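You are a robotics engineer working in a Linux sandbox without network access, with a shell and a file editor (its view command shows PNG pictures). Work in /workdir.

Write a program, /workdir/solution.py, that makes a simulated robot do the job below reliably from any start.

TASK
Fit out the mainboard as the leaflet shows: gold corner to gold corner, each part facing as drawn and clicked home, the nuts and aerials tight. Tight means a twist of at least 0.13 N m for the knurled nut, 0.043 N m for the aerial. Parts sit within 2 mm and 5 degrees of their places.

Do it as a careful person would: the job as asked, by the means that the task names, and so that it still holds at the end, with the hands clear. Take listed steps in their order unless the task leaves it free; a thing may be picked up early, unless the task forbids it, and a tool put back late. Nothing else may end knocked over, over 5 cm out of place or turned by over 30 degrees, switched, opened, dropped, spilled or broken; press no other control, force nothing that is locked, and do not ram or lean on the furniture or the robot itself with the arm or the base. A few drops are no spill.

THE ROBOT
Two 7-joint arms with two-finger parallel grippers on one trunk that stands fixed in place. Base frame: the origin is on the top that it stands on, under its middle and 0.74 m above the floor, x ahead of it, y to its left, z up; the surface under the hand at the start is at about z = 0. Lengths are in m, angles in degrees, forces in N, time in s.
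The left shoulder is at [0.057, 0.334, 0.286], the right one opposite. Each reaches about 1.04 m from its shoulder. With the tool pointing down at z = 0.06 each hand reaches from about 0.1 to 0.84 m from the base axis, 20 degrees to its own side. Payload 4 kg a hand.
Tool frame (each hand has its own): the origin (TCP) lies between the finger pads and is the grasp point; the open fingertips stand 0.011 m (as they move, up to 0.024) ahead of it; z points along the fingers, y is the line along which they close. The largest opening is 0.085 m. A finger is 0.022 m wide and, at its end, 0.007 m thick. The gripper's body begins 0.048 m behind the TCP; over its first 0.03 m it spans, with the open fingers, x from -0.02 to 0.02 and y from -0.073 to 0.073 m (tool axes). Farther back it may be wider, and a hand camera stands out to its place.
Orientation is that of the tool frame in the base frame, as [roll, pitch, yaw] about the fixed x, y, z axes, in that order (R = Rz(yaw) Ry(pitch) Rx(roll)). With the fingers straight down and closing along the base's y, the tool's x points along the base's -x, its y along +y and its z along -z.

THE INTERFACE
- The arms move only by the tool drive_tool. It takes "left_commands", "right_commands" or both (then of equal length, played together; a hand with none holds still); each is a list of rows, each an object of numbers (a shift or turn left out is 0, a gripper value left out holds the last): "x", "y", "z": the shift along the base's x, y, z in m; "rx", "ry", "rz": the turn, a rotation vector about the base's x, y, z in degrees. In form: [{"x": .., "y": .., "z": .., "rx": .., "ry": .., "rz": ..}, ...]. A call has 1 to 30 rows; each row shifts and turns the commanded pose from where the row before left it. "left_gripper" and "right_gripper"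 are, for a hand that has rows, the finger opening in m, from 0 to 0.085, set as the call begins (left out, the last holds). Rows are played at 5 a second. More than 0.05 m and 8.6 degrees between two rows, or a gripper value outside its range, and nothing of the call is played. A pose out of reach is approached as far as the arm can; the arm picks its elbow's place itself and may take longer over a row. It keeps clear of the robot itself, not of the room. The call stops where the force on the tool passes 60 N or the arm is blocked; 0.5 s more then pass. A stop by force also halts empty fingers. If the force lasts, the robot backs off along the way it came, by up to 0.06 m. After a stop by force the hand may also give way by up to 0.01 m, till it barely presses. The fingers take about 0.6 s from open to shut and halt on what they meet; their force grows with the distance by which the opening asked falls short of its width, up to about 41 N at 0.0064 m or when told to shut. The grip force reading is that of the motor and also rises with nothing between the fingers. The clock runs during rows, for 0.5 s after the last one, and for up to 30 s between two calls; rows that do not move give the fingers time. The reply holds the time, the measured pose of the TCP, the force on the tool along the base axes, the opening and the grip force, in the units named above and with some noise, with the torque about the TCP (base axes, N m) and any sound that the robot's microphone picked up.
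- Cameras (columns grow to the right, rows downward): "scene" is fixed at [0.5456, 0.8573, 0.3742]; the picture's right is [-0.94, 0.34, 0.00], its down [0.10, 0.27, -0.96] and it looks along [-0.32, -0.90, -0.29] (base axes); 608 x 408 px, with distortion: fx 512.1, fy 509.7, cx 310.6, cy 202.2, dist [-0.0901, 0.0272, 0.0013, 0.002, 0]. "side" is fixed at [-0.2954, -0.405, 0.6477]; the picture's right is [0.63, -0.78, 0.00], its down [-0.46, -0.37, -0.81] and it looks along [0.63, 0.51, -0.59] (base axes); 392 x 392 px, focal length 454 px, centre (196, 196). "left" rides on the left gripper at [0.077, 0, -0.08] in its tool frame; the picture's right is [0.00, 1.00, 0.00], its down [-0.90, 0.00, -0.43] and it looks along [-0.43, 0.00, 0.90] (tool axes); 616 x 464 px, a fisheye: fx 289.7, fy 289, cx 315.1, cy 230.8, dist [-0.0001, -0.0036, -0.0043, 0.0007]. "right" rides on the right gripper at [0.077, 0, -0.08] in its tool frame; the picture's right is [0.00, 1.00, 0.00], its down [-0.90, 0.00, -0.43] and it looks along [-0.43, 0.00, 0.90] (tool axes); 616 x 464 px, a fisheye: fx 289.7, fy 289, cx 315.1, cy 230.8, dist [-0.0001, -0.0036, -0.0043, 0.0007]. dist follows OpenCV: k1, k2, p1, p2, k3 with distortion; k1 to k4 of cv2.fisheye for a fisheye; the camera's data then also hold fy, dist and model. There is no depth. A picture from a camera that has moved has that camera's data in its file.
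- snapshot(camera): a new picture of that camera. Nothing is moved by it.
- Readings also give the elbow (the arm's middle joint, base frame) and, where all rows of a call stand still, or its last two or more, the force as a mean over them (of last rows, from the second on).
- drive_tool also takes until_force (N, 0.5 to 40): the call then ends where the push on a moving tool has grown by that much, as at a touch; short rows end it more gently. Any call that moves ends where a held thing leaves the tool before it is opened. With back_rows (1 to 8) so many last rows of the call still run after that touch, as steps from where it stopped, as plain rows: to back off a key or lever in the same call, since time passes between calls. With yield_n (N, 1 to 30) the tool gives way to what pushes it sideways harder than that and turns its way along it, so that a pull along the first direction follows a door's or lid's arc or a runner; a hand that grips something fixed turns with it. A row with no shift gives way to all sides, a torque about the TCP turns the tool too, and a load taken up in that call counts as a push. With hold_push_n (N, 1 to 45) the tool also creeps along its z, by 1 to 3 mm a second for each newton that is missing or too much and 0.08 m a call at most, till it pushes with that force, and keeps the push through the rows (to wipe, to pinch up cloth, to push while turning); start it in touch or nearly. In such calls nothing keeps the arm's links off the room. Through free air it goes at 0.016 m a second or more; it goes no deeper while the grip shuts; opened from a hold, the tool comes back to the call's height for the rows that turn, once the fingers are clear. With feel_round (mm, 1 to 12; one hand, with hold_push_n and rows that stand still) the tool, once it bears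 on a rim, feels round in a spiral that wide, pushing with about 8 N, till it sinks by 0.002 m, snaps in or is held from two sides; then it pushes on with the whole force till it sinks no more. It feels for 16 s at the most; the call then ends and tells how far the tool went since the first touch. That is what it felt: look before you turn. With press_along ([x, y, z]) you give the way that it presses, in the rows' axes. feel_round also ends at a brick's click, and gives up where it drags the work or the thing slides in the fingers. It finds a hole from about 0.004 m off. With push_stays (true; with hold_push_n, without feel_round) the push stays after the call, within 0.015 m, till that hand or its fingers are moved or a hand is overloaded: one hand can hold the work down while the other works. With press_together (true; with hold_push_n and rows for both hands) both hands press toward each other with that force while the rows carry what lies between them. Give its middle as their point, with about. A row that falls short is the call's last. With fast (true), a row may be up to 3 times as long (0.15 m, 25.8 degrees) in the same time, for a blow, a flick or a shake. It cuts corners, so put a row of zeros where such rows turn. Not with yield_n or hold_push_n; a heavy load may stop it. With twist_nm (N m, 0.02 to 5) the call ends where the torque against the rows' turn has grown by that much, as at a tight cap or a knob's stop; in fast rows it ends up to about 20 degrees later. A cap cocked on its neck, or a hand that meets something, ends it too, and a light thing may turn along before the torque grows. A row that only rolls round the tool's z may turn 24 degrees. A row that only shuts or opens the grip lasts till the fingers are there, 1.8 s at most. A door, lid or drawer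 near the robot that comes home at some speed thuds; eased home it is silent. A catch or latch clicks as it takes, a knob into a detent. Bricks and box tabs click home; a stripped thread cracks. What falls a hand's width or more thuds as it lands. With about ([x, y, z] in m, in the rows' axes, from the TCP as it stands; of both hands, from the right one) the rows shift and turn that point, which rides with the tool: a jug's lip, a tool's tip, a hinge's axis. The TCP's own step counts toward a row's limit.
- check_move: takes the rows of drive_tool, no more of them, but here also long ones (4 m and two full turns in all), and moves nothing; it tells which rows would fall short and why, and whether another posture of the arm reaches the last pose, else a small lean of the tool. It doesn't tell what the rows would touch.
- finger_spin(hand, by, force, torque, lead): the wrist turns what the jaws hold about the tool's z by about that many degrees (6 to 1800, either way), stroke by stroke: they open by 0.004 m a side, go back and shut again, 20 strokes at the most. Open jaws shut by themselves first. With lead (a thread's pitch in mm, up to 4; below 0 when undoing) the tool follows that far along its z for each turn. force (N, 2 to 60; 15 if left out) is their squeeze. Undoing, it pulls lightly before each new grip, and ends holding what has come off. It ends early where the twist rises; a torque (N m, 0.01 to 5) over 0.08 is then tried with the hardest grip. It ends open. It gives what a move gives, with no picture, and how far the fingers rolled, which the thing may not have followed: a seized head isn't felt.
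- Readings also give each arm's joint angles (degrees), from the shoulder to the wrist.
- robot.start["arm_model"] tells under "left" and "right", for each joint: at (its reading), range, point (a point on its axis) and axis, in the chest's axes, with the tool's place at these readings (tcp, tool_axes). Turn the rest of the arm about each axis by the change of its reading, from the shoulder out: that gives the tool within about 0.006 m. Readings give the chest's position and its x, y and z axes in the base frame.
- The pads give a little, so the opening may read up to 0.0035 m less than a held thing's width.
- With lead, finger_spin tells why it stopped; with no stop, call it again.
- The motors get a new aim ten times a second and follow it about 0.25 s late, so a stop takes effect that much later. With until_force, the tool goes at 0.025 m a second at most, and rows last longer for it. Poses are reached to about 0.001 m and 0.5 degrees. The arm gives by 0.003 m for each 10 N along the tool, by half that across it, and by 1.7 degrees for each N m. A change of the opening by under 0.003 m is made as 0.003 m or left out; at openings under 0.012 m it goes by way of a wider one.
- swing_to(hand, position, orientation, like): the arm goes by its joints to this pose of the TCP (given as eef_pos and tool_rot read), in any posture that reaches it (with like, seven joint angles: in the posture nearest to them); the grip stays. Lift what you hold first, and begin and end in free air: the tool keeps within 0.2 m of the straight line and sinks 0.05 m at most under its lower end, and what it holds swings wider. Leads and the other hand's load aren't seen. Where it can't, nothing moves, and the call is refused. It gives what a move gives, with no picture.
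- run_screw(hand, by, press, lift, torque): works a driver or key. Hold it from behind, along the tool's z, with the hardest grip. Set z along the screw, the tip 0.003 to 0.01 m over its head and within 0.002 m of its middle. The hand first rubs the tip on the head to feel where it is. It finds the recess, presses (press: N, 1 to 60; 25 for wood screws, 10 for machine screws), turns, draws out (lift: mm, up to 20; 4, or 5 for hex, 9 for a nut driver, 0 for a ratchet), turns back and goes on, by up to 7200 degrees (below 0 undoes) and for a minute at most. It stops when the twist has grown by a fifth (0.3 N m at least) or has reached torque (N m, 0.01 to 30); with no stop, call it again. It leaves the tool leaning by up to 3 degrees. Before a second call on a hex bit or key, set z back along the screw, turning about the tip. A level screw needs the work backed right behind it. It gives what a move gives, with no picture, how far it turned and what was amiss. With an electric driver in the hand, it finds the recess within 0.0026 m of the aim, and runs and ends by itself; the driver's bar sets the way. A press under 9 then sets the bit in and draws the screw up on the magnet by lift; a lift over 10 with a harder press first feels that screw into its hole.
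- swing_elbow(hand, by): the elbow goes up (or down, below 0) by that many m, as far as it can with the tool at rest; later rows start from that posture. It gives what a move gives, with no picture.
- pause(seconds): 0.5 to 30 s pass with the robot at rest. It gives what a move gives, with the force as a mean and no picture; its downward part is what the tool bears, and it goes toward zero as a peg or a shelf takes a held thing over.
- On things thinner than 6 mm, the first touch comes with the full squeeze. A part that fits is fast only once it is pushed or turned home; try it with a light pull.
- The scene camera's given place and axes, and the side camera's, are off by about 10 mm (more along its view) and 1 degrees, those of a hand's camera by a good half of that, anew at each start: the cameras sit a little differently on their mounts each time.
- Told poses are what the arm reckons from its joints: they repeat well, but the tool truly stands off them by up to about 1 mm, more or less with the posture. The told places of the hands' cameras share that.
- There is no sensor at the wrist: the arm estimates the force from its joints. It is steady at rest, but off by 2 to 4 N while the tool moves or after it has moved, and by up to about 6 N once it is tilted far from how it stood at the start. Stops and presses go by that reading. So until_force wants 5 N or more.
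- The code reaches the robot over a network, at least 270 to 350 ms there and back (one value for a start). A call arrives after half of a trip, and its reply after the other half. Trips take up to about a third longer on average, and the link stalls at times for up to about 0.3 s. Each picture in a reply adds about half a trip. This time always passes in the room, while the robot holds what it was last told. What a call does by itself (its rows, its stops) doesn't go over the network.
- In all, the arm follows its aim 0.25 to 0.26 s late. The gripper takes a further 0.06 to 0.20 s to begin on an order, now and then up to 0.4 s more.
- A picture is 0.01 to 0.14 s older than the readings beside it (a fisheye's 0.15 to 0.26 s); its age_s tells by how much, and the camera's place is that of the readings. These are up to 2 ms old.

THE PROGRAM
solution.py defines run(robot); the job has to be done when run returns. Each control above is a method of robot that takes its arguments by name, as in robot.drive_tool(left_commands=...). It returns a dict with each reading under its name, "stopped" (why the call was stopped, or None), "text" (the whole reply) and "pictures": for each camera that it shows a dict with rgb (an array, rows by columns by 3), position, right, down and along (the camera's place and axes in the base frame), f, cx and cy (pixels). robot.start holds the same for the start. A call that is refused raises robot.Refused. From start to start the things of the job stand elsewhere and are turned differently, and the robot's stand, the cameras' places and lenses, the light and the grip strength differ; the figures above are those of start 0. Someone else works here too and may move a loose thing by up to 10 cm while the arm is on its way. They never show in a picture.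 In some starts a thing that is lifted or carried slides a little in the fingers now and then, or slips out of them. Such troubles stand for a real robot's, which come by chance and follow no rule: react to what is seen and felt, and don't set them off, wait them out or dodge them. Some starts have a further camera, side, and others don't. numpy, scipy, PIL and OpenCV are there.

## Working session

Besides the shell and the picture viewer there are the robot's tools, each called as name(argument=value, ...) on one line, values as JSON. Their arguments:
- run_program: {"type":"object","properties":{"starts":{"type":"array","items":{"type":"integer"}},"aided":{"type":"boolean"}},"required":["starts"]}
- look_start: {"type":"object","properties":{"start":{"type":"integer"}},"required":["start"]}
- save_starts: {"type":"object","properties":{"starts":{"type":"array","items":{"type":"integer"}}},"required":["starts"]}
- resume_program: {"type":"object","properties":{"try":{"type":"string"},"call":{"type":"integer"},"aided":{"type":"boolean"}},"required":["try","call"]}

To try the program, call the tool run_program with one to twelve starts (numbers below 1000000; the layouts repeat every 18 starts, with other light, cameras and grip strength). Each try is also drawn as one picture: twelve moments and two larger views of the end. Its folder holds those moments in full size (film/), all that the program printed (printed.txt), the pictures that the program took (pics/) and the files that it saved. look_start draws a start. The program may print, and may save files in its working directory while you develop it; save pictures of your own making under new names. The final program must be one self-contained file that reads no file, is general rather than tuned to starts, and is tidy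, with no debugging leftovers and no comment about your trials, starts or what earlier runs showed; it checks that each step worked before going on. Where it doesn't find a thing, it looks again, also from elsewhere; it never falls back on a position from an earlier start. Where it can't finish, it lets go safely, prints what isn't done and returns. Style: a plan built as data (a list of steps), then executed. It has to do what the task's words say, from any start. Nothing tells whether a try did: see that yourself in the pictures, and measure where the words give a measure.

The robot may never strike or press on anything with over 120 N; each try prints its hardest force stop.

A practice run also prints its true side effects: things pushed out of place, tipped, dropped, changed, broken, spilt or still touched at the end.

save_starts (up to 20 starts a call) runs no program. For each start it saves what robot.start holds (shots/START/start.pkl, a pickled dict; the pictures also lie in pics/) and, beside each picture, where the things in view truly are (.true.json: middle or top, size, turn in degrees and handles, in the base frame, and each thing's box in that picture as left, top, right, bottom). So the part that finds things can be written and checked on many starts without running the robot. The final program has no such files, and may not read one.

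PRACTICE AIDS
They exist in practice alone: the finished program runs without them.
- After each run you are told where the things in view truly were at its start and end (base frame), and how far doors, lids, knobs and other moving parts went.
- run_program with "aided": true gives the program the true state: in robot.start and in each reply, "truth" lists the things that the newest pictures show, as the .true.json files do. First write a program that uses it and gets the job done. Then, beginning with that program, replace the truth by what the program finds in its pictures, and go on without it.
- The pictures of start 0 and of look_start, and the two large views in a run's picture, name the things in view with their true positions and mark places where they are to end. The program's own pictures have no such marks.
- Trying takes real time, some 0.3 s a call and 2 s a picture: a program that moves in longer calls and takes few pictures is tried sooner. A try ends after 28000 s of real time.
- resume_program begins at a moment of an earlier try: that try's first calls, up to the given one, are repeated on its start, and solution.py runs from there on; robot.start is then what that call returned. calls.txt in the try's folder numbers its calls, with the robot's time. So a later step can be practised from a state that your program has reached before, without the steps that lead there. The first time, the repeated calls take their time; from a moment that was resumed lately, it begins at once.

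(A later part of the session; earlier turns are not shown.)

run_program(starts=[19,20,21,22,23,24,25,26,27], aided=true)

```text
start 19: the program ran to its end; ended at 97 s after 60 calls; force stops 0; side effects: none; picture: runs/018_start19/film.png
truly, at the start (base frame, m): mainboard test stand middle [0.254, -0.07, 0.021], turned 19.0 degrees; processor middle [0.468, -0.131, 0.021], turned -90.0 degrees; heat sink middle [0.203, -0.264, 0.019], turned -93.0 degrees; memory module middle [0.293, 0.124, 0.023], turned -90.0 degrees; memory module middle [0.293, 0.166, 0.023], turned -90.0 degrees; graphics card middle [0.462, -0.027, 0.04], turned -90.0 degrees; power module middle [0.482, 0.242, 0.009], turned 90.0 degrees; solid-state drive middle [0.273, 0.21, 0.056], turned -90.0 degrees; boot stick middle [0.359, 0.208, 0.027], turned -90.0 degrees; small fan middle [0.465, -0.193, 0.008], turned -23.0 degrees; knurled nut middle [0.457, -0.303, 0.01], turned 119.0 degrees; aerial middle [0.443, 0.17, 0.041], turned -90.0 degrees; knurled nut middle [0.401, -0.308, 0.01], turned -97.0 degrees; aerial middle [0.418, 0.214, 0.041], turned -90.0 degrees; mainboard leaflet middle [0.622, -0.06, 0.133], turned -90.0 degrees; torn diaphragm middle [0.328, -0.408, 0.007], turned -90.0 degrees
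truly, at the end (base frame, m): mainboard test stand middle [0.254, -0.07, 0.021], turned 19.0 degrees; processor middle [0.468, -0.131, 0.021], turned -90.0 degrees; heat sink middle [0.203, -0.264, 0.019], turned -93.0 degrees; memory module middle [0.293, 0.124, 0.023], turned -90.0 degrees; memory module middle [0.293, 0.166, 0.023], turned -90.0 degrees; graphics card middle [0.462, -0.027, 0.04], turned -90.0 degrees; power module middle [0.482, 0.242, 0.009], turned 90.0 degrees; solid-state drive middle [0.273, 0.21, 0.056], turned -90.0 degrees; boot stick middle [0.359, 0.208, 0.027], turned -90.0 degrees; small fan middle [0.465, -0.193, 0.008], turned -23.0 degrees; knurled nut middle [0.457, -0.303, 0.01], turned 119.0 degrees; aerial middle [0.443, 0.17, 0.041], turned -90.0 degrees; knurled nut middle [0.401, -0.308, 0.01], turned -97.0 degrees; aerial middle [0.418, 0.214, 0.041], turned -90.0 degrees; transformer middle [0.363, 0.487, 0.019], turned -90.0 degrees; relay middle [0.298, 0.497, 0.01], turned -90.0 degrees

start 20: the program ran to its end; ended at 100 s after 60 calls; force stops 0; side effects: none; picture: runs/018_start20/film.png
truly, at the start (base frame, m): mainboard test stand middle [0.307, 0.047, 0.021], turned -95.0 degrees; processor middle [0.468, -0.031, 0.021], turned -90.0 degrees; heat sink middle [0.387, -0.2, 0.019], turned 35.0 degrees; memory module middle [0.293, 0.224, 0.023], turned -90.0 degrees; memory module middle [0.293, 0.266, 0.023], turned -90.0 degrees; graphics card middle [0.462, 0.073, 0.04], turned -90.0 degrees; power module middle [0.52, 0.354, 0.005], turned -93.0 degrees; solid-state drive middle [0.273, 0.31, 0.056], turned -90.0 degrees; boot stick middle [0.359, 0.308, 0.027], turned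 -90.0 degrees; small fan middle [0.118, -0.189, 0.008], turned -114.0 degrees; knurled nut middle [0.189, -0.144, 0.01], turned -148.0 degrees; aerial middle [0.443, 0.27, 0.041], turned -90.0 degrees; knurled nut middle [0.145, -0.022, 0.01], turned -100.0 degrees; aerial middle [0.418, 0.314, 0.041], turned -90.0 degrees; mainboard leaflet middle [0.615, 0.034, 0.133], turned -91.0 degrees; display module middle [0.426, 0.48, 0.007], turned -90.0 degrees
truly, at the end (base frame, m): mainboard test stand middle [0.307, 0.047, 0.021], turned -95.0 degrees; processor middle [0.468, -0.031, 0.021], turned -90.0 degrees; heat sink middle [0.387, -0.2, 0.019], turned 35.0 degrees; memory module middle [0.293, 0.224, 0.023], turned -90.0 degrees; memory module middle [0.293, 0.266, 0.023], turned -90.0 degrees; graphics card middle [0.462, 0.073, 0.04], turned -90.0 degrees; power module middle [0.52, 0.354, 0.005], turned -93.0 degrees; solid-state drive middle [0.273, 0.31, 0.056], turned -90.0 degrees; boot stick middle [0.359, 0.308, 0.027], turned -90.0 degrees; small fan middle [0.118, -0.189, 0.008], turned -114.0 degrees; knurled nut middle [0.189, -0.144, 0.01], turned -148.0 degrees; aerial middle [0.443, 0.27, 0.041], turned -90.0 degrees; knurled nut middle [0.145, -0.022, 0.01], turned -100.0 degrees; aerial middle [0.418, 0.314, 0.041], turned -90.0 degrees; transformer middle [0.363, 0.587, 0.019], turned -90.0 degrees; air filter middle [0.298, 0.54, 0.01], turned -90.0 degrees

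start 21: the program ran to its end; ended at 95 s after 61 calls; force stops 0; side effects: none; picture: runs/018_start21/film.png
truly, at the start (base frame, m): mainboard test stand middle [0.303, -0.06, 0.021], turned -91.0 degrees; processor middle [0.47, -0.133, 0.021], turned -95.0 degrees; heat sink middle [0.087, -0.155, 0.019], turned 169.0 degrees; memory module middle [0.293, 0.124, 0.023], turned -90.0 degrees; memory module middle [0.293, 0.166, 0.023], turned -90.0 degrees; graphics card middle [0.462, -0.027, 0.04], turned -90.0 degrees; power module middle [0.344, 0.267, 0.005], turned -107.0 degrees; solid-state drive middle [0.273, 0.21, 0.056], turned -90.0 degrees; boot stick middle [0.359, 0.208, 0.027], turned -90.0 degrees; small fan middle [0.283, -0.252, 0.008], turned 71.0 degrees; knurled nut middle [0.442, -0.216, 0.01], turned 119.0 degrees; aerial middle [0.443, 0.17, 0.041], turned -90.0 degrees; knurled nut middle [0.159, -0.007, 0.01], turned -84.0 degrees; aerial middle [0.418, 0.214, 0.041], turned -90.0 degrees; mainboard leaflet middle [0.622, -0.059, 0.133], turned -89.0 degrees; timer knob middle [0.298, 0.327, 0.007], turned -90.0 degrees
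truly, at the end (base frame, m): mainboard test stand middle [0.303, -0.06, 0.021], turned -91.0 degrees; processor middle [0.47, -0.133, 0.021], turned -95.0 degrees; heat sink middle [0.087, -0.155, 0.019], turned 169.0 degrees; memory module middle [0.293, 0.124, 0.023], turned -90.0 degrees; memory module middle [0.293, 0.166, 0.023], turned -90.0 degrees; graphics card middle [0.462, -0.027, 0.04], turned -90.0 degrees; power module middle [0.344, 0.267, 0.005], turned -107.0 degrees; solid-state drive middle [0.273, 0.21, 0.056], turned -90.0 degrees; boot stick middle [0.359, 0.208, 0.027], turned -90.0 degrees; small fan middle [0.283, -0.252, 0.008], turned 71.0 degrees; knurled nut middle [0.442, -0.216, 0.01], turned 119.0 degrees; aerial middle [0.443, 0.17, 0.041], turned -90.0 degrees; knurled nut middle [0.159, -0.007, 0.01], turned -84.0 degrees; aerial middle [0.418, 0.214, 0.041], turned -90.0 degrees; transformer middle [0.363, 0.487, 0.019], turned -90.0 degrees; relay middle [0.298, 0.497, 0.01], turned -90.0 degrees

start 22: the program ran to its end; ended at 96 s after 60 calls; force stops 0; side effects: none; picture: runs/018_start22/film.png
truly, at the start (base frame, m): mainboard test stand middle [0.275, -0.004, 0.021], turned -92.0 degrees; processor middle [0.468, -0.081, 0.021], turned -90.0 degrees; heat sink middle [0.284, -0.242, 0.019], turned -93.0 degrees; memory module middle [0.293, 0.174, 0.023], turned -90.0 degrees; memory module middle [0.293, 0.216, 0.023], turned -90.0 degrees; graphics card middle [0.462, 0.023, 0.04], turned -90.0 degrees; power module middle [0.487, 0.341, 0.005], turned 119.0 degrees; solid-state drive middle [0.273, 0.26, 0.056], turned -90.0 degrees; boot stick middle [0.359, 0.258, 0.027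], turned -90.0 degrees; small fan middle [0.41, -0.218, 0.008], turned 126.0 degrees; knurled nut middle [0.492, -0.282, 0.01], turned -165.0 degrees; aerial middle [0.443, 0.22, 0.041], turned -90.0 degrees; knurled nut middle [0.144, -0.201, 0.01], turned -44.0 degrees; aerial middle [0.418, 0.264, 0.041], turned -90.0 degrees; display module middle [0.426, 0.43, 0.007], turned -90.0 degrees; small pump middle [0.363, 0.435, 0.018], turned -90.0 degrees
truly, at the end (base frame, m): mainboard test stand middle [0.275, -0.004, 0.021], turned -92.0 degrees; processor middle [0.468, -0.081, 0.021], turned -90.0 degrees; heat sink middle [0.284, -0.242, 0.019], turned -93.0 degrees; memory module middle [0.293, 0.174, 0.023], turned -90.0 degrees; memory module middle [0.293, 0.216, 0.023], turned -90.0 degrees; graphics card middle [0.462, 0.023, 0.04], turned -90.0 degrees; power module middle [0.487, 0.341, 0.005], turned 119.0 degrees; solid-state drive middle [0.273, 0.26, 0.056], turned -90.0 degrees; boot stick middle [0.359, 0.258, 0.027], turned -90.0 degrees; small fan middle [0.41, -0.218, 0.008], turned 126.0 degrees; knurled nut middle [0.492, -0.282, 0.01], turned -165.0 degrees; aerial middle [0.443, 0.22, 0.041], turned -90.0 degrees; knurled nut middle [0.144, -0.201, 0.01], turned -44.0 degrees; aerial middle [0.418, 0.264, 0.041], turned -90.0 degrees; transformer middle [0.363, 0.537, 0.019], turned -90.0 degrees; relay middle [0.298, 0.547, 0.01], turned -90.0 degrees

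start 23: the program ran to its end; ended at 100 s after 60 calls; force stops 0; side effects: none; picture: runs/018_start23/film.png
truly, at the start (base frame, m): mainboard test stand middle [0.186, -0.009, 0.021], turned -102.0 degrees; processor middle [0.418, -0.081, 0.021], turned -90.0 degrees; heat sink middle [0.233, -0.217, 0.019], turned -92.0 degrees; memory module middle [0.243, 0.174, 0.023], turned -90.0 degrees; memory module middle [0.243, 0.216, 0.023], turned -90.0 degrees; graphics card middle [0.412, 0.023, 0.04], turned -90.0 degrees; power module middle [0.49, 0.305, 0.005], turned -64.0 degrees; solid-state drive middle [0.223, 0.26, 0.056], turned -90.0 degrees; boot stick middle [0.309, 0.258, 0.027], turned -90.0 degrees; small fan middle [0.427, -0.281, 0.008], turned 106.0 degrees; knurled nut middle [0.368, -0.223, 0.01], turned -92.0 degrees; aerial middle [0.393, 0.22, 0.041], turned -90.0 degrees; knurled nut middle [0.338, -0.107, 0.01], turned -126.0 degrees; aerial middle [0.368, 0.264, 0.041], turned -90.0 degrees; mainboard leaflet middle [0.562, -0.01, 0.133], turned -91.0 degrees; torn diaphragm middle [0.278, -0.358, 0.007], turned -90.0 degrees
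truly, at the end (base frame, m): mainboard test stand middle [0.186, -0.009, 0.021], turned -102.0 degrees; processor middle [0.418, -0.081, 0.021], turned -90.0 degrees; heat sink middle [0.233, -0.217, 0.019], turned -92.0 degrees; memory module middle [0.243, 0.174, 0.023], turned -90.0 degrees; memory module middle [0.243, 0.216, 0.023], turned -90.0 degrees; graphics card middle [0.412, 0.023, 0.04], turned -90.0 degrees; power module middle [0.49, 0.305, 0.005], turned -64.0 degrees; solid-state drive middle [0.223, 0.26, 0.056], turned -90.0 degrees; boot stick middle [0.309, 0.258, 0.027], turned -90.0 degrees; small fan middle [0.427, -0.281, 0.008], turned 106.0 degrees; knurled nut middle [0.368, -0.223, 0.01], turned -92.0 degrees; aerial middle [0.393, 0.22, 0.041], turned -90.0 degrees; knurled nut middle [0.338, -0.107, 0.01], turned -126.0 degrees; aerial middle [0.368, 0.264, 0.041], turned -90.0 degrees; transformer middle [0.313, 0.537, 0.019], turned -90.0 degrees; relay middle [0.248, 0.547, 0.01], turned -90.0 degrees

start 24: the program ran to its end; ended at 98 s after 60 calls; force stops 0; side effects: none; picture: runs/018_start24/film.png
truly, at the start (base frame, m): mainboard test stand middle [0.33, 0.124, 0.021], turned -89.0 degrees; processor middle [0.468, 0.069, 0.021], turned -90.0 degrees; heat sink middle [0.311, -0.073, 0.019], turned -94.0 degrees; memory module middle [0.293, 0.324, 0.023], turned -90.0 degrees; memory module middle [0.293, 0.366, 0.023], turned -90.0 degrees; graphics card middle [0.462, 0.173, 0.04], turned -90.0 degrees; power module middle [0.14, 0.117, 0.005], turned -180.0 degrees; solid-state drive middle [0.273, 0.41, 0.056], turned -90.0 degrees; boot stick middle [0.359, 0.408, 0.027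], turned -90.0 degrees; small fan middle [0.435, -0.09, 0.008], turned 99.0 degrees; knurled nut middle [0.13, 0.178, 0.01], turned 70.0 degrees; aerial middle [0.443, 0.37, 0.041], turned -90.0 degrees; knurled nut middle [0.203, -0.032, 0.01], turned -95.0 degrees; aerial middle [0.418, 0.414, 0.041], turned -90.0 degrees; torn diaphragm middle [0.328, -0.208, 0.007], turned -90.0 degrees; mainboard leaflet middle [0.618, 0.135, 0.133], turned -90.0 degrees
truly, at the end (base frame, m): mainboard test stand middle [0.33, 0.124, 0.021], turned -89.0 degrees; processor middle [0.468, 0.069, 0.021], turned -90.0 degrees; heat sink middle [0.311, -0.073, 0.019], turned -94.0 degrees; memory module middle [0.293, 0.324, 0.023], turned -90.0 degrees; memory module middle [0.293, 0.366, 0.023], turned -90.0 degrees; graphics card middle [0.462, 0.173, 0.04], turned -90.0 degrees; power module middle [0.14, 0.117, 0.005], turned -180.0 degrees; solid-state drive middle [0.273, 0.41, 0.056], turned -90.0 degrees; boot stick middle [0.359, 0.408, 0.027], turned -90.0 degrees; small fan middle [0.435, -0.09, 0.008], turned 99.0 degrees; knurled nut middle [0.13, 0.178, 0.01], turned 70.0 degrees; aerial middle [0.443, 0.37, 0.041], turned -90.0 degrees; knurled nut middle [0.203, -0.032, 0.01], turned -95.0 degrees; aerial middle [0.418, 0.414, 0.041], turned -90.0 degrees; air valve middle [0.298, 0.585, 0.018], turned -90.0 degrees; small pump middle [0.363, 0.585, 0.018], turned -90.0 degrees

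start 25: the program ran to its end; ended at 98 s after 60 calls; force stops 0; side effects: none; picture: runs/018_start25/film.png
truly, at the start (base frame, m): mainboard test stand middle [0.235, -0.003, 0.021], turned -172.0 degrees; processor middle [0.468, -0.031, 0.021], turned -90.0 degrees; heat sink middle [0.403, -0.195, 0.019], turned -66.0 degrees; memory module middle [0.293, 0.224, 0.023], turned -90.0 degrees; memory module middle [0.293, 0.266, 0.023], turned -90.0 degrees; graphics card middle [0.462, 0.073, 0.04], turned -90.0 degrees; power module middle [0.15, 0.206, 0.005], turned -106.0 degrees; solid-state drive middle [0.273, 0.31, 0.056], turned -90.0 degrees; boot stick middle [0.359, 0.308, 0.027], turned -90.0 degrees; small fan middle [0.483, -0.095, 0.008], turned -84.0 degrees; knurled nut middle [0.07, -0.191, 0.01], turned 47.0 degrees; aerial middle [0.443, 0.27, 0.041], turned -90.0 degrees; knurled nut middle [0.289, -0.162, 0.01], turned -42.0 degrees; aerial middle [0.418, 0.314, 0.041], turned -90.0 degrees; mainboard leaflet middle [0.622, 0.04, 0.133], turned -90.0 degrees; torn diaphragm middle [0.328, -0.308, 0.007], turned -90.0 degrees
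truly, at the end (base frame, m): mainboard test stand middle [0.235, -0.003, 0.021], turned -172.0 degrees; processor middle [0.468, -0.031, 0.021], turned -90.0 degrees; heat sink middle [0.403, -0.195, 0.019], turned -66.0 degrees; memory module middle [0.293, 0.224, 0.023], turned -90.0 degrees; memory module middle [0.293, 0.266, 0.023], turned -90.0 degrees; graphics card middle [0.462, 0.073, 0.04], turned -90.0 degrees; power module middle [0.15, 0.206, 0.005], turned -106.0 degrees; solid-state drive middle [0.273, 0.31, 0.056], turned -90.0 degrees; boot stick middle [0.359, 0.308, 0.027], turned -90.0 degrees; small fan middle [0.483, -0.095, 0.008], turned -84.0 degrees; knurled nut middle [0.07, -0.191, 0.01], turned 47.0 degrees; aerial middle [0.443, 0.27, 0.041], turned -90.0 degrees; knurled nut middle [0.289, -0.162, 0.01], turned -42.0 degrees; aerial middle [0.418, 0.314, 0.041], turned -90.0 degrees; transformer middle [0.363, 0.587, 0.019], turned -90.0 degrees; air filter middle [0.298, 0.54, 0.01], turned -90.0 degrees

start 26: the program ran to its end; ended at 95 s after 60 calls; force stops 0; side effects: none; picture: runs/018_start26/film.png
truly, at the start (base frame, m): mainboard test stand middle [0.317, -0.003, 0.021], turned -93.0 degrees; processor middle [0.468, -0.081, 0.021], turned -90.0 degrees; heat sink middle [0.391, -0.252, 0.019], turned -5.0 degrees; memory module middle [0.293, 0.174, 0.023], turned -90.0 degrees; memory module middle [0.293, 0.216, 0.023], turned -90.0 degrees; graphics card middle [0.462, 0.023, 0.04], turned -90.0 degrees; power module middle [0.411, 0.343, 0.005], turned 158.0 degrees; solid-state drive middle [0.273, 0.26, 0.056], turned -90.0 degrees; boot stick middle [0.359, 0.258, 0.027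], turned -90.0 degrees; small fan middle [0.121, -0.05, 0.008], turned -122.0 degrees; knurled nut middle [0.297, -0.18, 0.01], turned 60.0 degrees; aerial middle [0.443, 0.22, 0.041], turned -90.0 degrees; knurled nut middle [0.117, -0.172, 0.01], turned -152.0 degrees; aerial middle [0.418, 0.264, 0.041], turned -90.0 degrees; display module middle [0.426, 0.43, 0.007], turned -90.0 degrees; small pump middle [0.363, 0.435, 0.018], turned -90.0 degrees
truly, at the end (base frame, m): mainboard test stand middle [0.317, -0.003, 0.021], turned -93.0 degrees; processor middle [0.468, -0.081, 0.021], turned -90.0 degrees; heat sink middle [0.391, -0.252, 0.019], turned -5.0 degrees; memory module middle [0.293, 0.174, 0.023], turned -90.0 degrees; memory module middle [0.293, 0.216, 0.023], turned -90.0 degrees; graphics card middle [0.462, 0.023, 0.04], turned -90.0 degrees; power module middle [0.411, 0.343, 0.005], turned 158.0 degrees; solid-state drive middle [0.273, 0.26, 0.056], turned -90.0 degrees; boot stick middle [0.359, 0.258, 0.027], turned -90.0 degrees; small fan middle [0.121, -0.05, 0.008], turned -122.0 degrees; knurled nut middle [0.297, -0.18, 0.01], turned 60.0 degrees; aerial middle [0.443, 0.22, 0.041], turned -90.0 degrees; knurled nut middle [0.117, -0.172, 0.01], turned -152.0 degrees; aerial middle [0.418, 0.264, 0.041], turned -90.0 degrees; transformer middle [0.363, 0.537, 0.019], turned -90.0 degrees; relay middle [0.298, 0.547, 0.01], turned -90.0 degrees

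start 27: the program ran to its end; ended at 94 s after 60 calls; force stops 0; side effects: none; picture: runs/018_start27/film.png
truly, at the start (base frame, m): mainboard test stand middle [0.26, 0.009, 0.021], turned 163.0 degrees; processor middle [0.468, -0.031, 0.021], turned -90.0 degrees; heat sink middle [0.057, -0.152, 0.019], turned -177.0 degrees; memory module middle [0.293, 0.224, 0.023], turned -90.0 degrees; memory module middle [0.293, 0.266, 0.023], turned -90.0 degrees; graphics card middle [0.462, 0.073, 0.04], turned -90.0 degrees; power module middle [0.386, 0.37, 0.005], turned -50.0 degrees; solid-state drive middle [0.273, 0.31, 0.056], turned -90.0 degrees; boot stick middle [0.359, 0.308, 0.027], turned -90.0 degrees; small fan middle [0.379, -0.183, 0.008], turned 172.0 degrees; knurled nut middle [0.308, -0.189, 0.01], turned -122.0 degrees; aerial middle [0.443, 0.27, 0.041], turned -90.0 degrees; knurled nut middle [0.482, -0.127, 0.01], turned -101.0 degrees; aerial middle [0.418, 0.314, 0.041], turned -90.0 degrees; display module middle [0.426, 0.48, 0.007], turned -90.0 degrees; small pump middle [0.363, 0.485, 0.018], turned -90.0 degrees
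truly, at the end (base frame, m): mainboard test stand middle [0.26, 0.009, 0.021], turned 163.0 degrees; processor middle [0.468, -0.031, 0.021], turned -90.0 degrees; heat sink middle [0.057, -0.152, 0.019], turned -177.0 degrees; memory module middle [0.293, 0.224, 0.023], turned -90.0 degrees; memory module middle [0.293, 0.266, 0.023], turned -90.0 degrees; graphics card middle [0.462, 0.073, 0.04], turned -90.0 degrees; power module middle [0.386, 0.37, 0.005], turned -50.0 degrees; solid-state drive middle [0.273, 0.31, 0.056], turned -90.0 degrees; boot stick middle [0.359, 0.308, 0.027], turned -90.0 degrees; small fan middle [0.379, -0.183, 0.008], turned 172.0 degrees; knurled nut middle [0.308, -0.189, 0.01], turned -122.0 degrees; aerial middle [0.443, 0.27, 0.041], turned -90.0 degrees; knurled nut middle [0.482, -0.127, 0.01], turned -101.0 degrees; aerial middle [0.418, 0.314, 0.041], turned -90.0 degrees; transformer middle [0.363, 0.587, 0.019], turned -90.0 degrees; air filter middle [0.298, 0.54, 0.01], turned -90.0 degrees
```

run_program(starts=[28,29,30,31,32,33,34,35], aided=true)

```text
start 28: the program ran to its end; ended at 98 s after 60 calls; force stops 0; side effects: none; picture: runs/019_start28/film.png
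truly, at the start (base frame, m): mainboard test stand middle [0.229, -0.055, 0.021], turned -112.0 degrees; processor middle [0.468, -0.131, 0.021], turned -90.0 degrees; heat sink middle [0.224, -0.288, 0.019], turned -120.0 degrees; memory module middle [0.293, 0.124, 0.023], turned -90.0 degrees; memory module middle [0.293, 0.166, 0.023], turned -90.0 degrees; graphics card middle [0.462, -0.027, 0.04], turned -90.0 degrees; power module middle [0.138, 0.202, 0.005], turned -13.0 degrees; solid-state drive middle [0.273, 0.21, 0.056], turned -90.0 degrees; boot stick middle [0.359, 0.208, 0.027], turned -90.0 degrees; small fan middle [0.443, -0.256, 0.008], turned 128.0 degrees; knurled nut middle [0.35, -0.351, 0.01], turned -139.0 degrees; aerial middle [0.443, 0.17, 0.041], turned -90.0 degrees; knurled nut middle [0.354, -0.264, 0.01], turned -163.0 degrees; aerial middle [0.418, 0.214, 0.041], turned -90.0 degrees; mainboard leaflet middle [0.614, -0.058, 0.133], turned -89.0 degrees; torn diaphragm middle [0.328, -0.408, 0.007], turned -90.0 degrees
truly, at the end (base frame, m): mainboard test stand middle [0.229, -0.055, 0.021], turned -112.0 degrees; processor middle [0.468, -0.131, 0.021], turned -90.0 degrees; heat sink middle [0.224, -0.288, 0.019], turned -120.0 degrees; memory module middle [0.293, 0.124, 0.023], turned -90.0 degrees; memory module middle [0.293, 0.166, 0.023], turned -90.0 degrees; graphics card middle [0.462, -0.027, 0.04], turned -90.0 degrees; power module middle [0.138, 0.202, 0.005], turned -13.0 degrees; solid-state drive middle [0.273, 0.21, 0.056], turned -90.0 degrees; boot stick middle [0.359, 0.208, 0.027], turned -90.0 degrees; small fan middle [0.443, -0.256, 0.008], turned 128.0 degrees; knurled nut middle [0.35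, -0.351, 0.01], turned -139.0 degrees; aerial middle [0.443, 0.17, 0.041], turned -90.0 degrees; knurled nut middle [0.354, -0.264, 0.01], turned -163.0 degrees; aerial middle [0.418, 0.214, 0.041], turned -90.0 degrees; transformer middle [0.363, 0.487, 0.019], turned -90.0 degrees; relay middle [0.298, 0.497, 0.01], turned -90.0 degrees

start 29: the program ran to its end; ended at 94 s after 60 calls; force stops 0; side effects: none; picture: runs/019_start29/film.png
truly, at the start (base frame, m): mainboard test stand middle [0.236, 0.08, 0.021], turned -169.0 degrees; processor middle [0.468, -0.031, 0.021], turned -90.0 degrees; heat sink middle [0.327, -0.13, 0.019], turned 18.0 degrees; memory module middle [0.293, 0.224, 0.023], turned -90.0 degrees; memory module middle [0.293, 0.266, 0.023], turned -90.0 degrees; graphics card middle [0.462, 0.073, 0.04], turned -90.0 degrees; power module middle [0.289, 0.355, 0.005], turned -52.0 degrees; solid-state drive middle [0.273, 0.31, 0.056], turned -90.0 degrees; boot stick middle [0.359, 0.308, 0.027], turned -90.0 degrees; small fan middle [0.438, -0.176, 0.008], turned 60.0 degrees; knurled nut middle [0.244, -0.127, 0.01], turned 90.0 degrees; aerial middle [0.443, 0.27, 0.041], turned -90.0 degrees; knurled nut middle [0.227, -0.228, 0.01], turned 153.0 degrees; aerial middle [0.418, 0.314, 0.041], turned -90.0 degrees; mainboard leaflet middle [0.615, -0.054, 0.133], turned -90.0 degrees; display module middle [0.426, 0.48, 0.007], turned -90.0 degrees
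truly, at the end (base frame, m): mainboard test stand middle [0.236, 0.08, 0.021], turned -169.0 degrees; processor middle [0.468, -0.031, 0.021], turned -90.0 degrees; heat sink middle [0.327, -0.13, 0.019], turned 18.0 degrees; memory module middle [0.293, 0.224, 0.023], turned -90.0 degrees; memory module middle [0.293, 0.266, 0.023], turned -90.0 degrees; graphics card middle [0.462, 0.073, 0.04], turned -90.0 degrees; power module middle [0.289, 0.355, 0.005], turned -52.0 degrees; solid-state drive middle [0.273, 0.31, 0.056], turned -90.0 degrees; boot stick middle [0.359, 0.308, 0.027], turned -90.0 degrees; small fan middle [0.438, -0.176, 0.008], turned 60.0 degrees; knurled nut middle [0.244, -0.127, 0.01], turned 90.0 degrees; aerial middle [0.443, 0.27, 0.041], turned -90.0 degrees; knurled nut middle [0.227, -0.228, 0.01], turned 153.0 degrees; aerial middle [0.418, 0.314, 0.041], turned -90.0 degrees; transformer middle [0.363, 0.587, 0.019], turned -90.0 degrees; air filter middle [0.298, 0.54, 0.01], turned -90.0 degrees

start 30: the program ran to its end; ended at 100 s after 60 calls; force stops 0; side effects: none; picture: runs/019_start30/film.png
truly, at the start (base frame, m): mainboard test stand middle [0.274, -0.111, 0.021], turned -93.0 degrees; processor middle [0.418, -0.181, 0.021], turned -90.0 degrees; heat sink middle [0.294, -0.329, 0.019], turned -110.0 degrees; memory module middle [0.243, 0.074, 0.023], turned -90.0 degrees; memory module middle [0.243, 0.116, 0.023], turned -90.0 degrees; graphics card middle [0.412, -0.077, 0.04], turned -90.0 degrees; power module middle [0.216, 0.208, 0.005], turned -67.0 degrees; solid-state drive middle [0.223, 0.16, 0.056], turned -90.0 degrees; boot stick middle [0.309, 0.158, 0.027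], turned -90.0 degrees; small fan middle [0.118, -0.044, 0.008], turned 42.0 degrees; knurled nut middle [0.04, -0.251, 0.01], turned 83.0 degrees; aerial middle [0.393, 0.12, 0.041], turned -90.0 degrees; knurled nut middle [0.088, -0.223, 0.01], turned 169.0 degrees; aerial middle [0.368, 0.164, 0.041], turned -90.0 degrees; mainboard leaflet middle [0.561, -0.107, 0.133], turned -90.0 degrees; display module middle [0.376, 0.33, 0.007], turned -90.0 degrees
truly, at the end (base frame, m): mainboard test stand middle [0.274, -0.111, 0.021], turned -93.0 degrees; processor middle [0.418, -0.181, 0.021], turned -90.0 degrees; heat sink middle [0.294, -0.329, 0.019], turned -110.0 degrees; memory module middle [0.243, 0.074, 0.023], turned -90.0 degrees; memory module middle [0.243, 0.116, 0.023], turned -90.0 degrees; graphics card middle [0.412, -0.077, 0.04], turned -90.0 degrees; power module middle [0.216, 0.208, 0.005], turned -67.0 degrees; solid-state drive middle [0.223, 0.16, 0.056], turned -90.0 degrees; boot stick middle [0.309, 0.158, 0.027], turned -90.0 degrees; small fan middle [0.118, -0.044, 0.008], turned 42.0 degrees; knurled nut middle [0.04, -0.251, 0.01], turned 83.0 degrees; aerial middle [0.393, 0.12, 0.041], turned -90.0 degrees; knurled nut middle [0.088, -0.223, 0.01], turned 169.0 degrees; aerial middle [0.368, 0.164, 0.041], turned -90.0 degrees; valve plate middle [0.288, -0.545, 0.01], turned -90.0 degrees; upper case middle [0.393, 0.635, 0.026], turned -90.0 degrees

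start 31: the program ran to its end; ended at 98 s after 60 calls; force stops 0; side effects: none; picture: runs/019_start31/film.png
truly, at the start (base frame, m): mainboard test stand middle [0.324, 0.04, 0.021], turned -87.0 degrees; processor middle [0.469, -0.034, 0.021], turned -91.0 degrees; heat sink middle [0.134, -0.133, 0.019], turned -12.0 degrees; memory module middle [0.293, 0.224, 0.023], turned -90.0 degrees; memory module middle [0.293, 0.266, 0.023], turned -90.0 degrees; graphics card middle [0.462, 0.073, 0.04], turned -90.0 degrees; power module middle [0.152, 0.147, 0.005], turned -130.0 degrees; solid-state drive middle [0.273, 0.31, 0.056], turned -90.0 degrees; boot stick middle [0.359, 0.308, 0.027], turned -90.0 degrees; small fan middle [0.133, 0.033, 0.008], turned -121.0 degrees; knurled nut middle [0.293, -0.254, 0.01], turned -8.0 degrees; aerial middle [0.443, 0.27, 0.041], turned -90.0 degrees; knurled nut middle [0.488, -0.221, 0.01], turned -81.0 degrees; aerial middle [0.418, 0.314, 0.041], turned -90.0 degrees; display module middle [0.426, 0.48, 0.007], turned -90.0 degrees; small pump middle [0.363, 0.485, 0.018], turned -90.0 degrees
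truly, at the end (base frame, m): mainboard test stand middle [0.324, 0.04, 0.021], turned -87.0 degrees; processor middle [0.469, -0.034, 0.021], turned -91.0 degrees; heat sink middle [0.134, -0.133, 0.019], turned -12.0 degrees; memory module middle [0.293, 0.224, 0.023], turned -90.0 degrees; memory module middle [0.293, 0.266, 0.023], turned -90.0 degrees; graphics card middle [0.462, 0.073, 0.04], turned -90.0 degrees; power module middle [0.152, 0.147, 0.005], turned -130.0 degrees; solid-state drive middle [0.273, 0.31, 0.056], turned -90.0 degrees; boot stick middle [0.359, 0.308, 0.027], turned -90.0 degrees; small fan middle [0.133, 0.033, 0.008], turned -121.0 degrees; knurled nut middle [0.293, -0.254, 0.01], turned -8.0 degrees; aerial middle [0.443, 0.27, 0.041], turned -90.0 degrees; knurled nut middle [0.488, -0.221, 0.01], turned -81.0 degrees; aerial middle [0.418, 0.314, 0.041], turned -90.0 degrees; transformer middle [0.363, 0.587, 0.019], turned -90.0 degrees; air filter middle [0.298, 0.54, 0.01], turned -90.0 degrees

start 32: the program ran to its end; ended at 98 s after 61 calls; force stops 0; side effects: none; picture: runs/019_start32/film.png
truly, at the start (base frame, m): mainboard test stand middle [0.319, -0.058, 0.021], turned -89.0 degrees; processor middle [0.468, -0.131, 0.021], turned -90.0 degrees; heat sink middle [0.288, -0.258, 0.019], turned -94.0 degrees; memory module middle [0.293, 0.124, 0.023], turned -90.0 degrees; memory module middle [0.293, 0.166, 0.023], turned -90.0 degrees; graphics card middle [0.462, -0.027, 0.04], turned -90.0 degrees; power module middle [0.535, 0.251, 0.005], turned -21.0 degrees; solid-state drive middle [0.273, 0.21, 0.056], turned -90.0 degrees; boot stick middle [0.359, 0.208, 0.027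], turned -90.0 degrees; small fan middle [0.402, -0.358, 0.008], turned -61.0 degrees; knurled nut middle [0.157, -0.265, 0.01], turned -172.0 degrees; aerial middle [0.443, 0.17, 0.041], turned -90.0 degrees; knurled nut middle [0.181, -0.208, 0.01], turned 9.0 degrees; aerial middle [0.418, 0.214, 0.041], turned -90.0 degrees; mainboard leaflet middle [0.617, -0.078, 0.133], turned -89.0 degrees; timer knob middle [0.298, 0.327, 0.007], turned -90.0 degrees
truly, at the end (base frame, m): mainboard test stand middle [0.319, -0.058, 0.021], turned -89.0 degrees; processor middle [0.468, -0.131, 0.021], turned -90.0 degrees; heat sink middle [0.288, -0.258, 0.019], turned -94.0 degrees; memory module middle [0.293, 0.124, 0.023], turned -90.0 degrees; memory module middle [0.293, 0.166, 0.023], turned -90.0 degrees; graphics card middle [0.462, -0.027, 0.04], turned -90.0 degrees; power module middle [0.535, 0.251, 0.005], turned -21.0 degrees; solid-state drive middle [0.273, 0.21, 0.056], turned -90.0 degrees; boot stick middle [0.359, 0.208, 0.027], turned -90.0 degrees; small fan middle [0.402, -0.358, 0.008], turned -61.0 degrees; knurled nut middle [0.157, -0.265, 0.01], turned -172.0 degrees; aerial middle [0.443, 0.17, 0.041], turned -90.0 degrees; knurled nut middle [0.181, -0.208, 0.01], turned 9.0 degrees; aerial middle [0.418, 0.214, 0.041], turned -90.0 degrees; transformer middle [0.363, 0.487, 0.019], turned -90.0 degrees; valve plate middle [0.338, -0.495, 0.01], turned -90.0 degrees

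start 33: the program ran to its end; ended at 94 s after 60 calls; force stops 0; side effects: none; picture: runs/019_start33/film.png
truly, at the start (base frame, m): mainboard test stand middle [0.249, 0.038, 0.021], turned 5.0 degrees; processor middle [0.468, -0.031, 0.021], turned -90.0 degrees; heat sink middle [0.111, -0.166, 0.019], turned -55.0 degrees; memory module middle [0.293, 0.224, 0.023], turned -90.0 degrees; memory module middle [0.293, 0.266, 0.023], turned -90.0 degrees; graphics card middle [0.462, 0.073, 0.04], turned -90.0 degrees; power module middle [0.566, 0.32, 0.005], turned -96.0 degrees; solid-state drive middle [0.273, 0.31, 0.056], turned -90.0 degrees; boot stick middle [0.359, 0.308, 0.027], turned -90.0 degrees; small fan middle [0.453, -0.204, 0.008], turned 136.0 degrees; knurled nut middle [0.364, -0.105, 0.01], turned 58.0 degrees; aerial middle [0.443, 0.27, 0.041], turned -90.0 degrees; knurled nut middle [0.244, -0.112, 0.01], turned -159.0 degrees; aerial middle [0.418, 0.314, 0.041], turned -90.0 degrees; mainboard leaflet middle [0.615, 0.025, 0.133], turned -93.0 degrees; torn diaphragm middle [0.328, -0.308, 0.007], turned -90.0 degrees
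truly, at the end (base frame, m): mainboard test stand middle [0.249, 0.038, 0.021], turned 5.0 degrees; processor middle [0.468, -0.031, 0.021], turned -90.0 degrees; heat sink middle [0.111, -0.166, 0.019], turned -55.0 degrees; memory module middle [0.293, 0.224, 0.023], turned -90.0 degrees; memory module middle [0.293, 0.266, 0.023], turned -90.0 degrees; graphics card middle [0.462, 0.073, 0.04], turned -90.0 degrees; power module middle [0.566, 0.32, 0.005], turned -96.0 degrees; solid-state drive middle [0.273, 0.31, 0.056], turned -90.0 degrees; boot stick middle [0.359, 0.308, 0.027], turned -90.0 degrees; small fan middle [0.453, -0.204, 0.008], turned 136.0 degrees; knurled nut middle [0.364, -0.105, 0.01], turned 58.0 degrees; aerial middle [0.443, 0.27, 0.041], turned -90.0 degrees; knurled nut middle [0.244, -0.112, 0.01], turned -159.0 degrees; aerial middle [0.418, 0.314, 0.041], turned -90.0 degrees; transformer middle [0.363, 0.587, 0.019], turned -90.0 degrees; air filter middle [0.298, 0.54, 0.01], turned -90.0 degrees

start 34: the program ran to its end; ended at 95 s after 60 calls; force stops 0; side effects: none; picture: runs/019_start34/film.png
truly, at the start (base frame, m): mainboard test stand middle [0.318, 0.039, 0.021], turned -91.0 degrees; processor middle [0.468, -0.031, 0.021], turned -90.0 degrees; heat sink middle [0.202, -0.166, 0.019], turned -113.0 degrees; memory module middle [0.293, 0.224, 0.023], turned -90.0 degrees; memory module middle [0.293, 0.266, 0.023], turned -90.0 degrees; graphics card middle [0.462, 0.073, 0.04], turned -90.0 degrees; power module middle [0.567, 0.365, 0.005], turned -176.0 degrees; solid-state drive middle [0.273, 0.31, 0.056], turned -90.0 degrees; boot stick middle [0.359, 0.308, 0.027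], turned -90.0 degrees; small fan middle [0.389, -0.197, 0.008], turned 161.0 degrees; knurled nut middle [0.159, -0.083, 0.01], turned -170.0 degrees; aerial middle [0.443, 0.27, 0.041], turned -90.0 degrees; knurled nut middle [0.151, -0.254, 0.01], turned 180.0 degrees; aerial middle [0.418, 0.314, 0.041], turned -90.0 degrees; mainboard leaflet middle [0.607, -0.009, 0.133], turned -90.0 degrees; display module middle [0.426, 0.48, 0.007], turned -90.0 degrees
truly, at the end (base frame, m): mainboard test stand middle [0.318, 0.039, 0.021], turned -91.0 degrees; processor middle [0.468, -0.031, 0.021], turned -90.0 degrees; heat sink middle [0.202, -0.166, 0.019], turned -113.0 degrees; memory module middle [0.293, 0.224, 0.023], turned -90.0 degrees; memory module middle [0.293, 0.266, 0.023], turned -90.0 degrees; graphics card middle [0.462, 0.073, 0.04], turned -90.0 degrees; power module middle [0.567, 0.365, 0.005], turned -176.0 degrees; solid-state drive middle [0.273, 0.31, 0.056], turned -90.0 degrees; boot stick middle [0.359, 0.308, 0.027], turned -90.0 degrees; small fan middle [0.389, -0.197, 0.008], turned 161.0 degrees; knurled nut middle [0.159, -0.083, 0.01], turned -170.0 degrees; aerial middle [0.443, 0.27, 0.041], turned -90.0 degrees; knurled nut middle [0.151, -0.254, 0.01], turned 180.0 degrees; aerial middle [0.418, 0.314, 0.041], turned -90.0 degrees; transformer middle [0.363, 0.587, 0.019], turned -90.0 degrees; air filter middle [0.298, 0.54, 0.01], turned -90.0 degrees

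start 35: the program ran to its end; ended at 97 s after 60 calls; force stops 0; side effects: none; picture: runs/019_start35/film.png
truly, at the start (base frame, m): mainboard test stand middle [0.26, 0.095, 0.021], turned -89.0 degrees; processor middle [0.418, 0.019, 0.021], turned -90.0 degrees; heat sink middle [0.21, -0.151, 0.019], turned -79.0 degrees; memory module middle [0.243, 0.274, 0.023], turned -90.0 degrees; memory module middle [0.243, 0.316, 0.023], turned -90.0 degrees; graphics card middle [0.412, 0.123, 0.04], turned -90.0 degrees; power module middle [0.4, 0.449, 0.005], turned -109.0 degrees; solid-state drive middle [0.223, 0.36, 0.056], turned -90.0 degrees; boot stick middle [0.309, 0.358, 0.027], turned -90.0 degrees; small fan middle [0.41, -0.104, 0.008], turned 83.0 degrees; knurled nut middle [0.32, -0.137, 0.01], turned 130.0 degrees; aerial middle [0.393, 0.32, 0.041], turned -90.0 degrees; knurled nut middle [0.13, 0.082, 0.01], turned 39.0 degrees; aerial middle [0.368, 0.364, 0.041], turned -90.0 degrees; mainboard leaflet middle [0.571, 0.135, 0.133], turned -89.0 degrees; control board middle [0.436, 0.61, 0.008], turned -90.0 degrees
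truly, at the end (base frame, m): mainboard test stand middle [0.26, 0.095, 0.021], turned -89.0 degrees; processor middle [0.418, 0.019, 0.021], turned -90.0 degrees; heat sink middle [0.21, -0.151, 0.019], turned -79.0 degrees; memory module middle [0.243, 0.274, 0.023], turned -90.0 degrees; memory module middle [0.243, 0.316, 0.023], turned -90.0 degrees; graphics card middle [0.412, 0.123, 0.04], turned -90.0 degrees; power module middle [0.4, 0.449, 0.005], turned -109.0 degrees; solid-state drive middle [0.223, 0.36, 0.056], turned -90.0 degrees; boot stick middle [0.309, 0.358, 0.027], turned -90.0 degrees; small fan middle [0.41, -0.104, 0.008], turned 83.0 degrees; knurled nut middle [0.32, -0.137, 0.01], turned 130.0 degrees; aerial middle [0.393, 0.32, 0.041], turned -90.0 degrees; knurled nut middle [0.13, 0.082, 0.01], turned 39.0 degrees; aerial middle [0.368, 0.364, 0.041], turned -90.0 degrees; small pump middle [0.313, 0.535, 0.018], turned -90.0 degrees; transformer middle [0.313, 0.637, 0.019], turned -90.0 degrees
```

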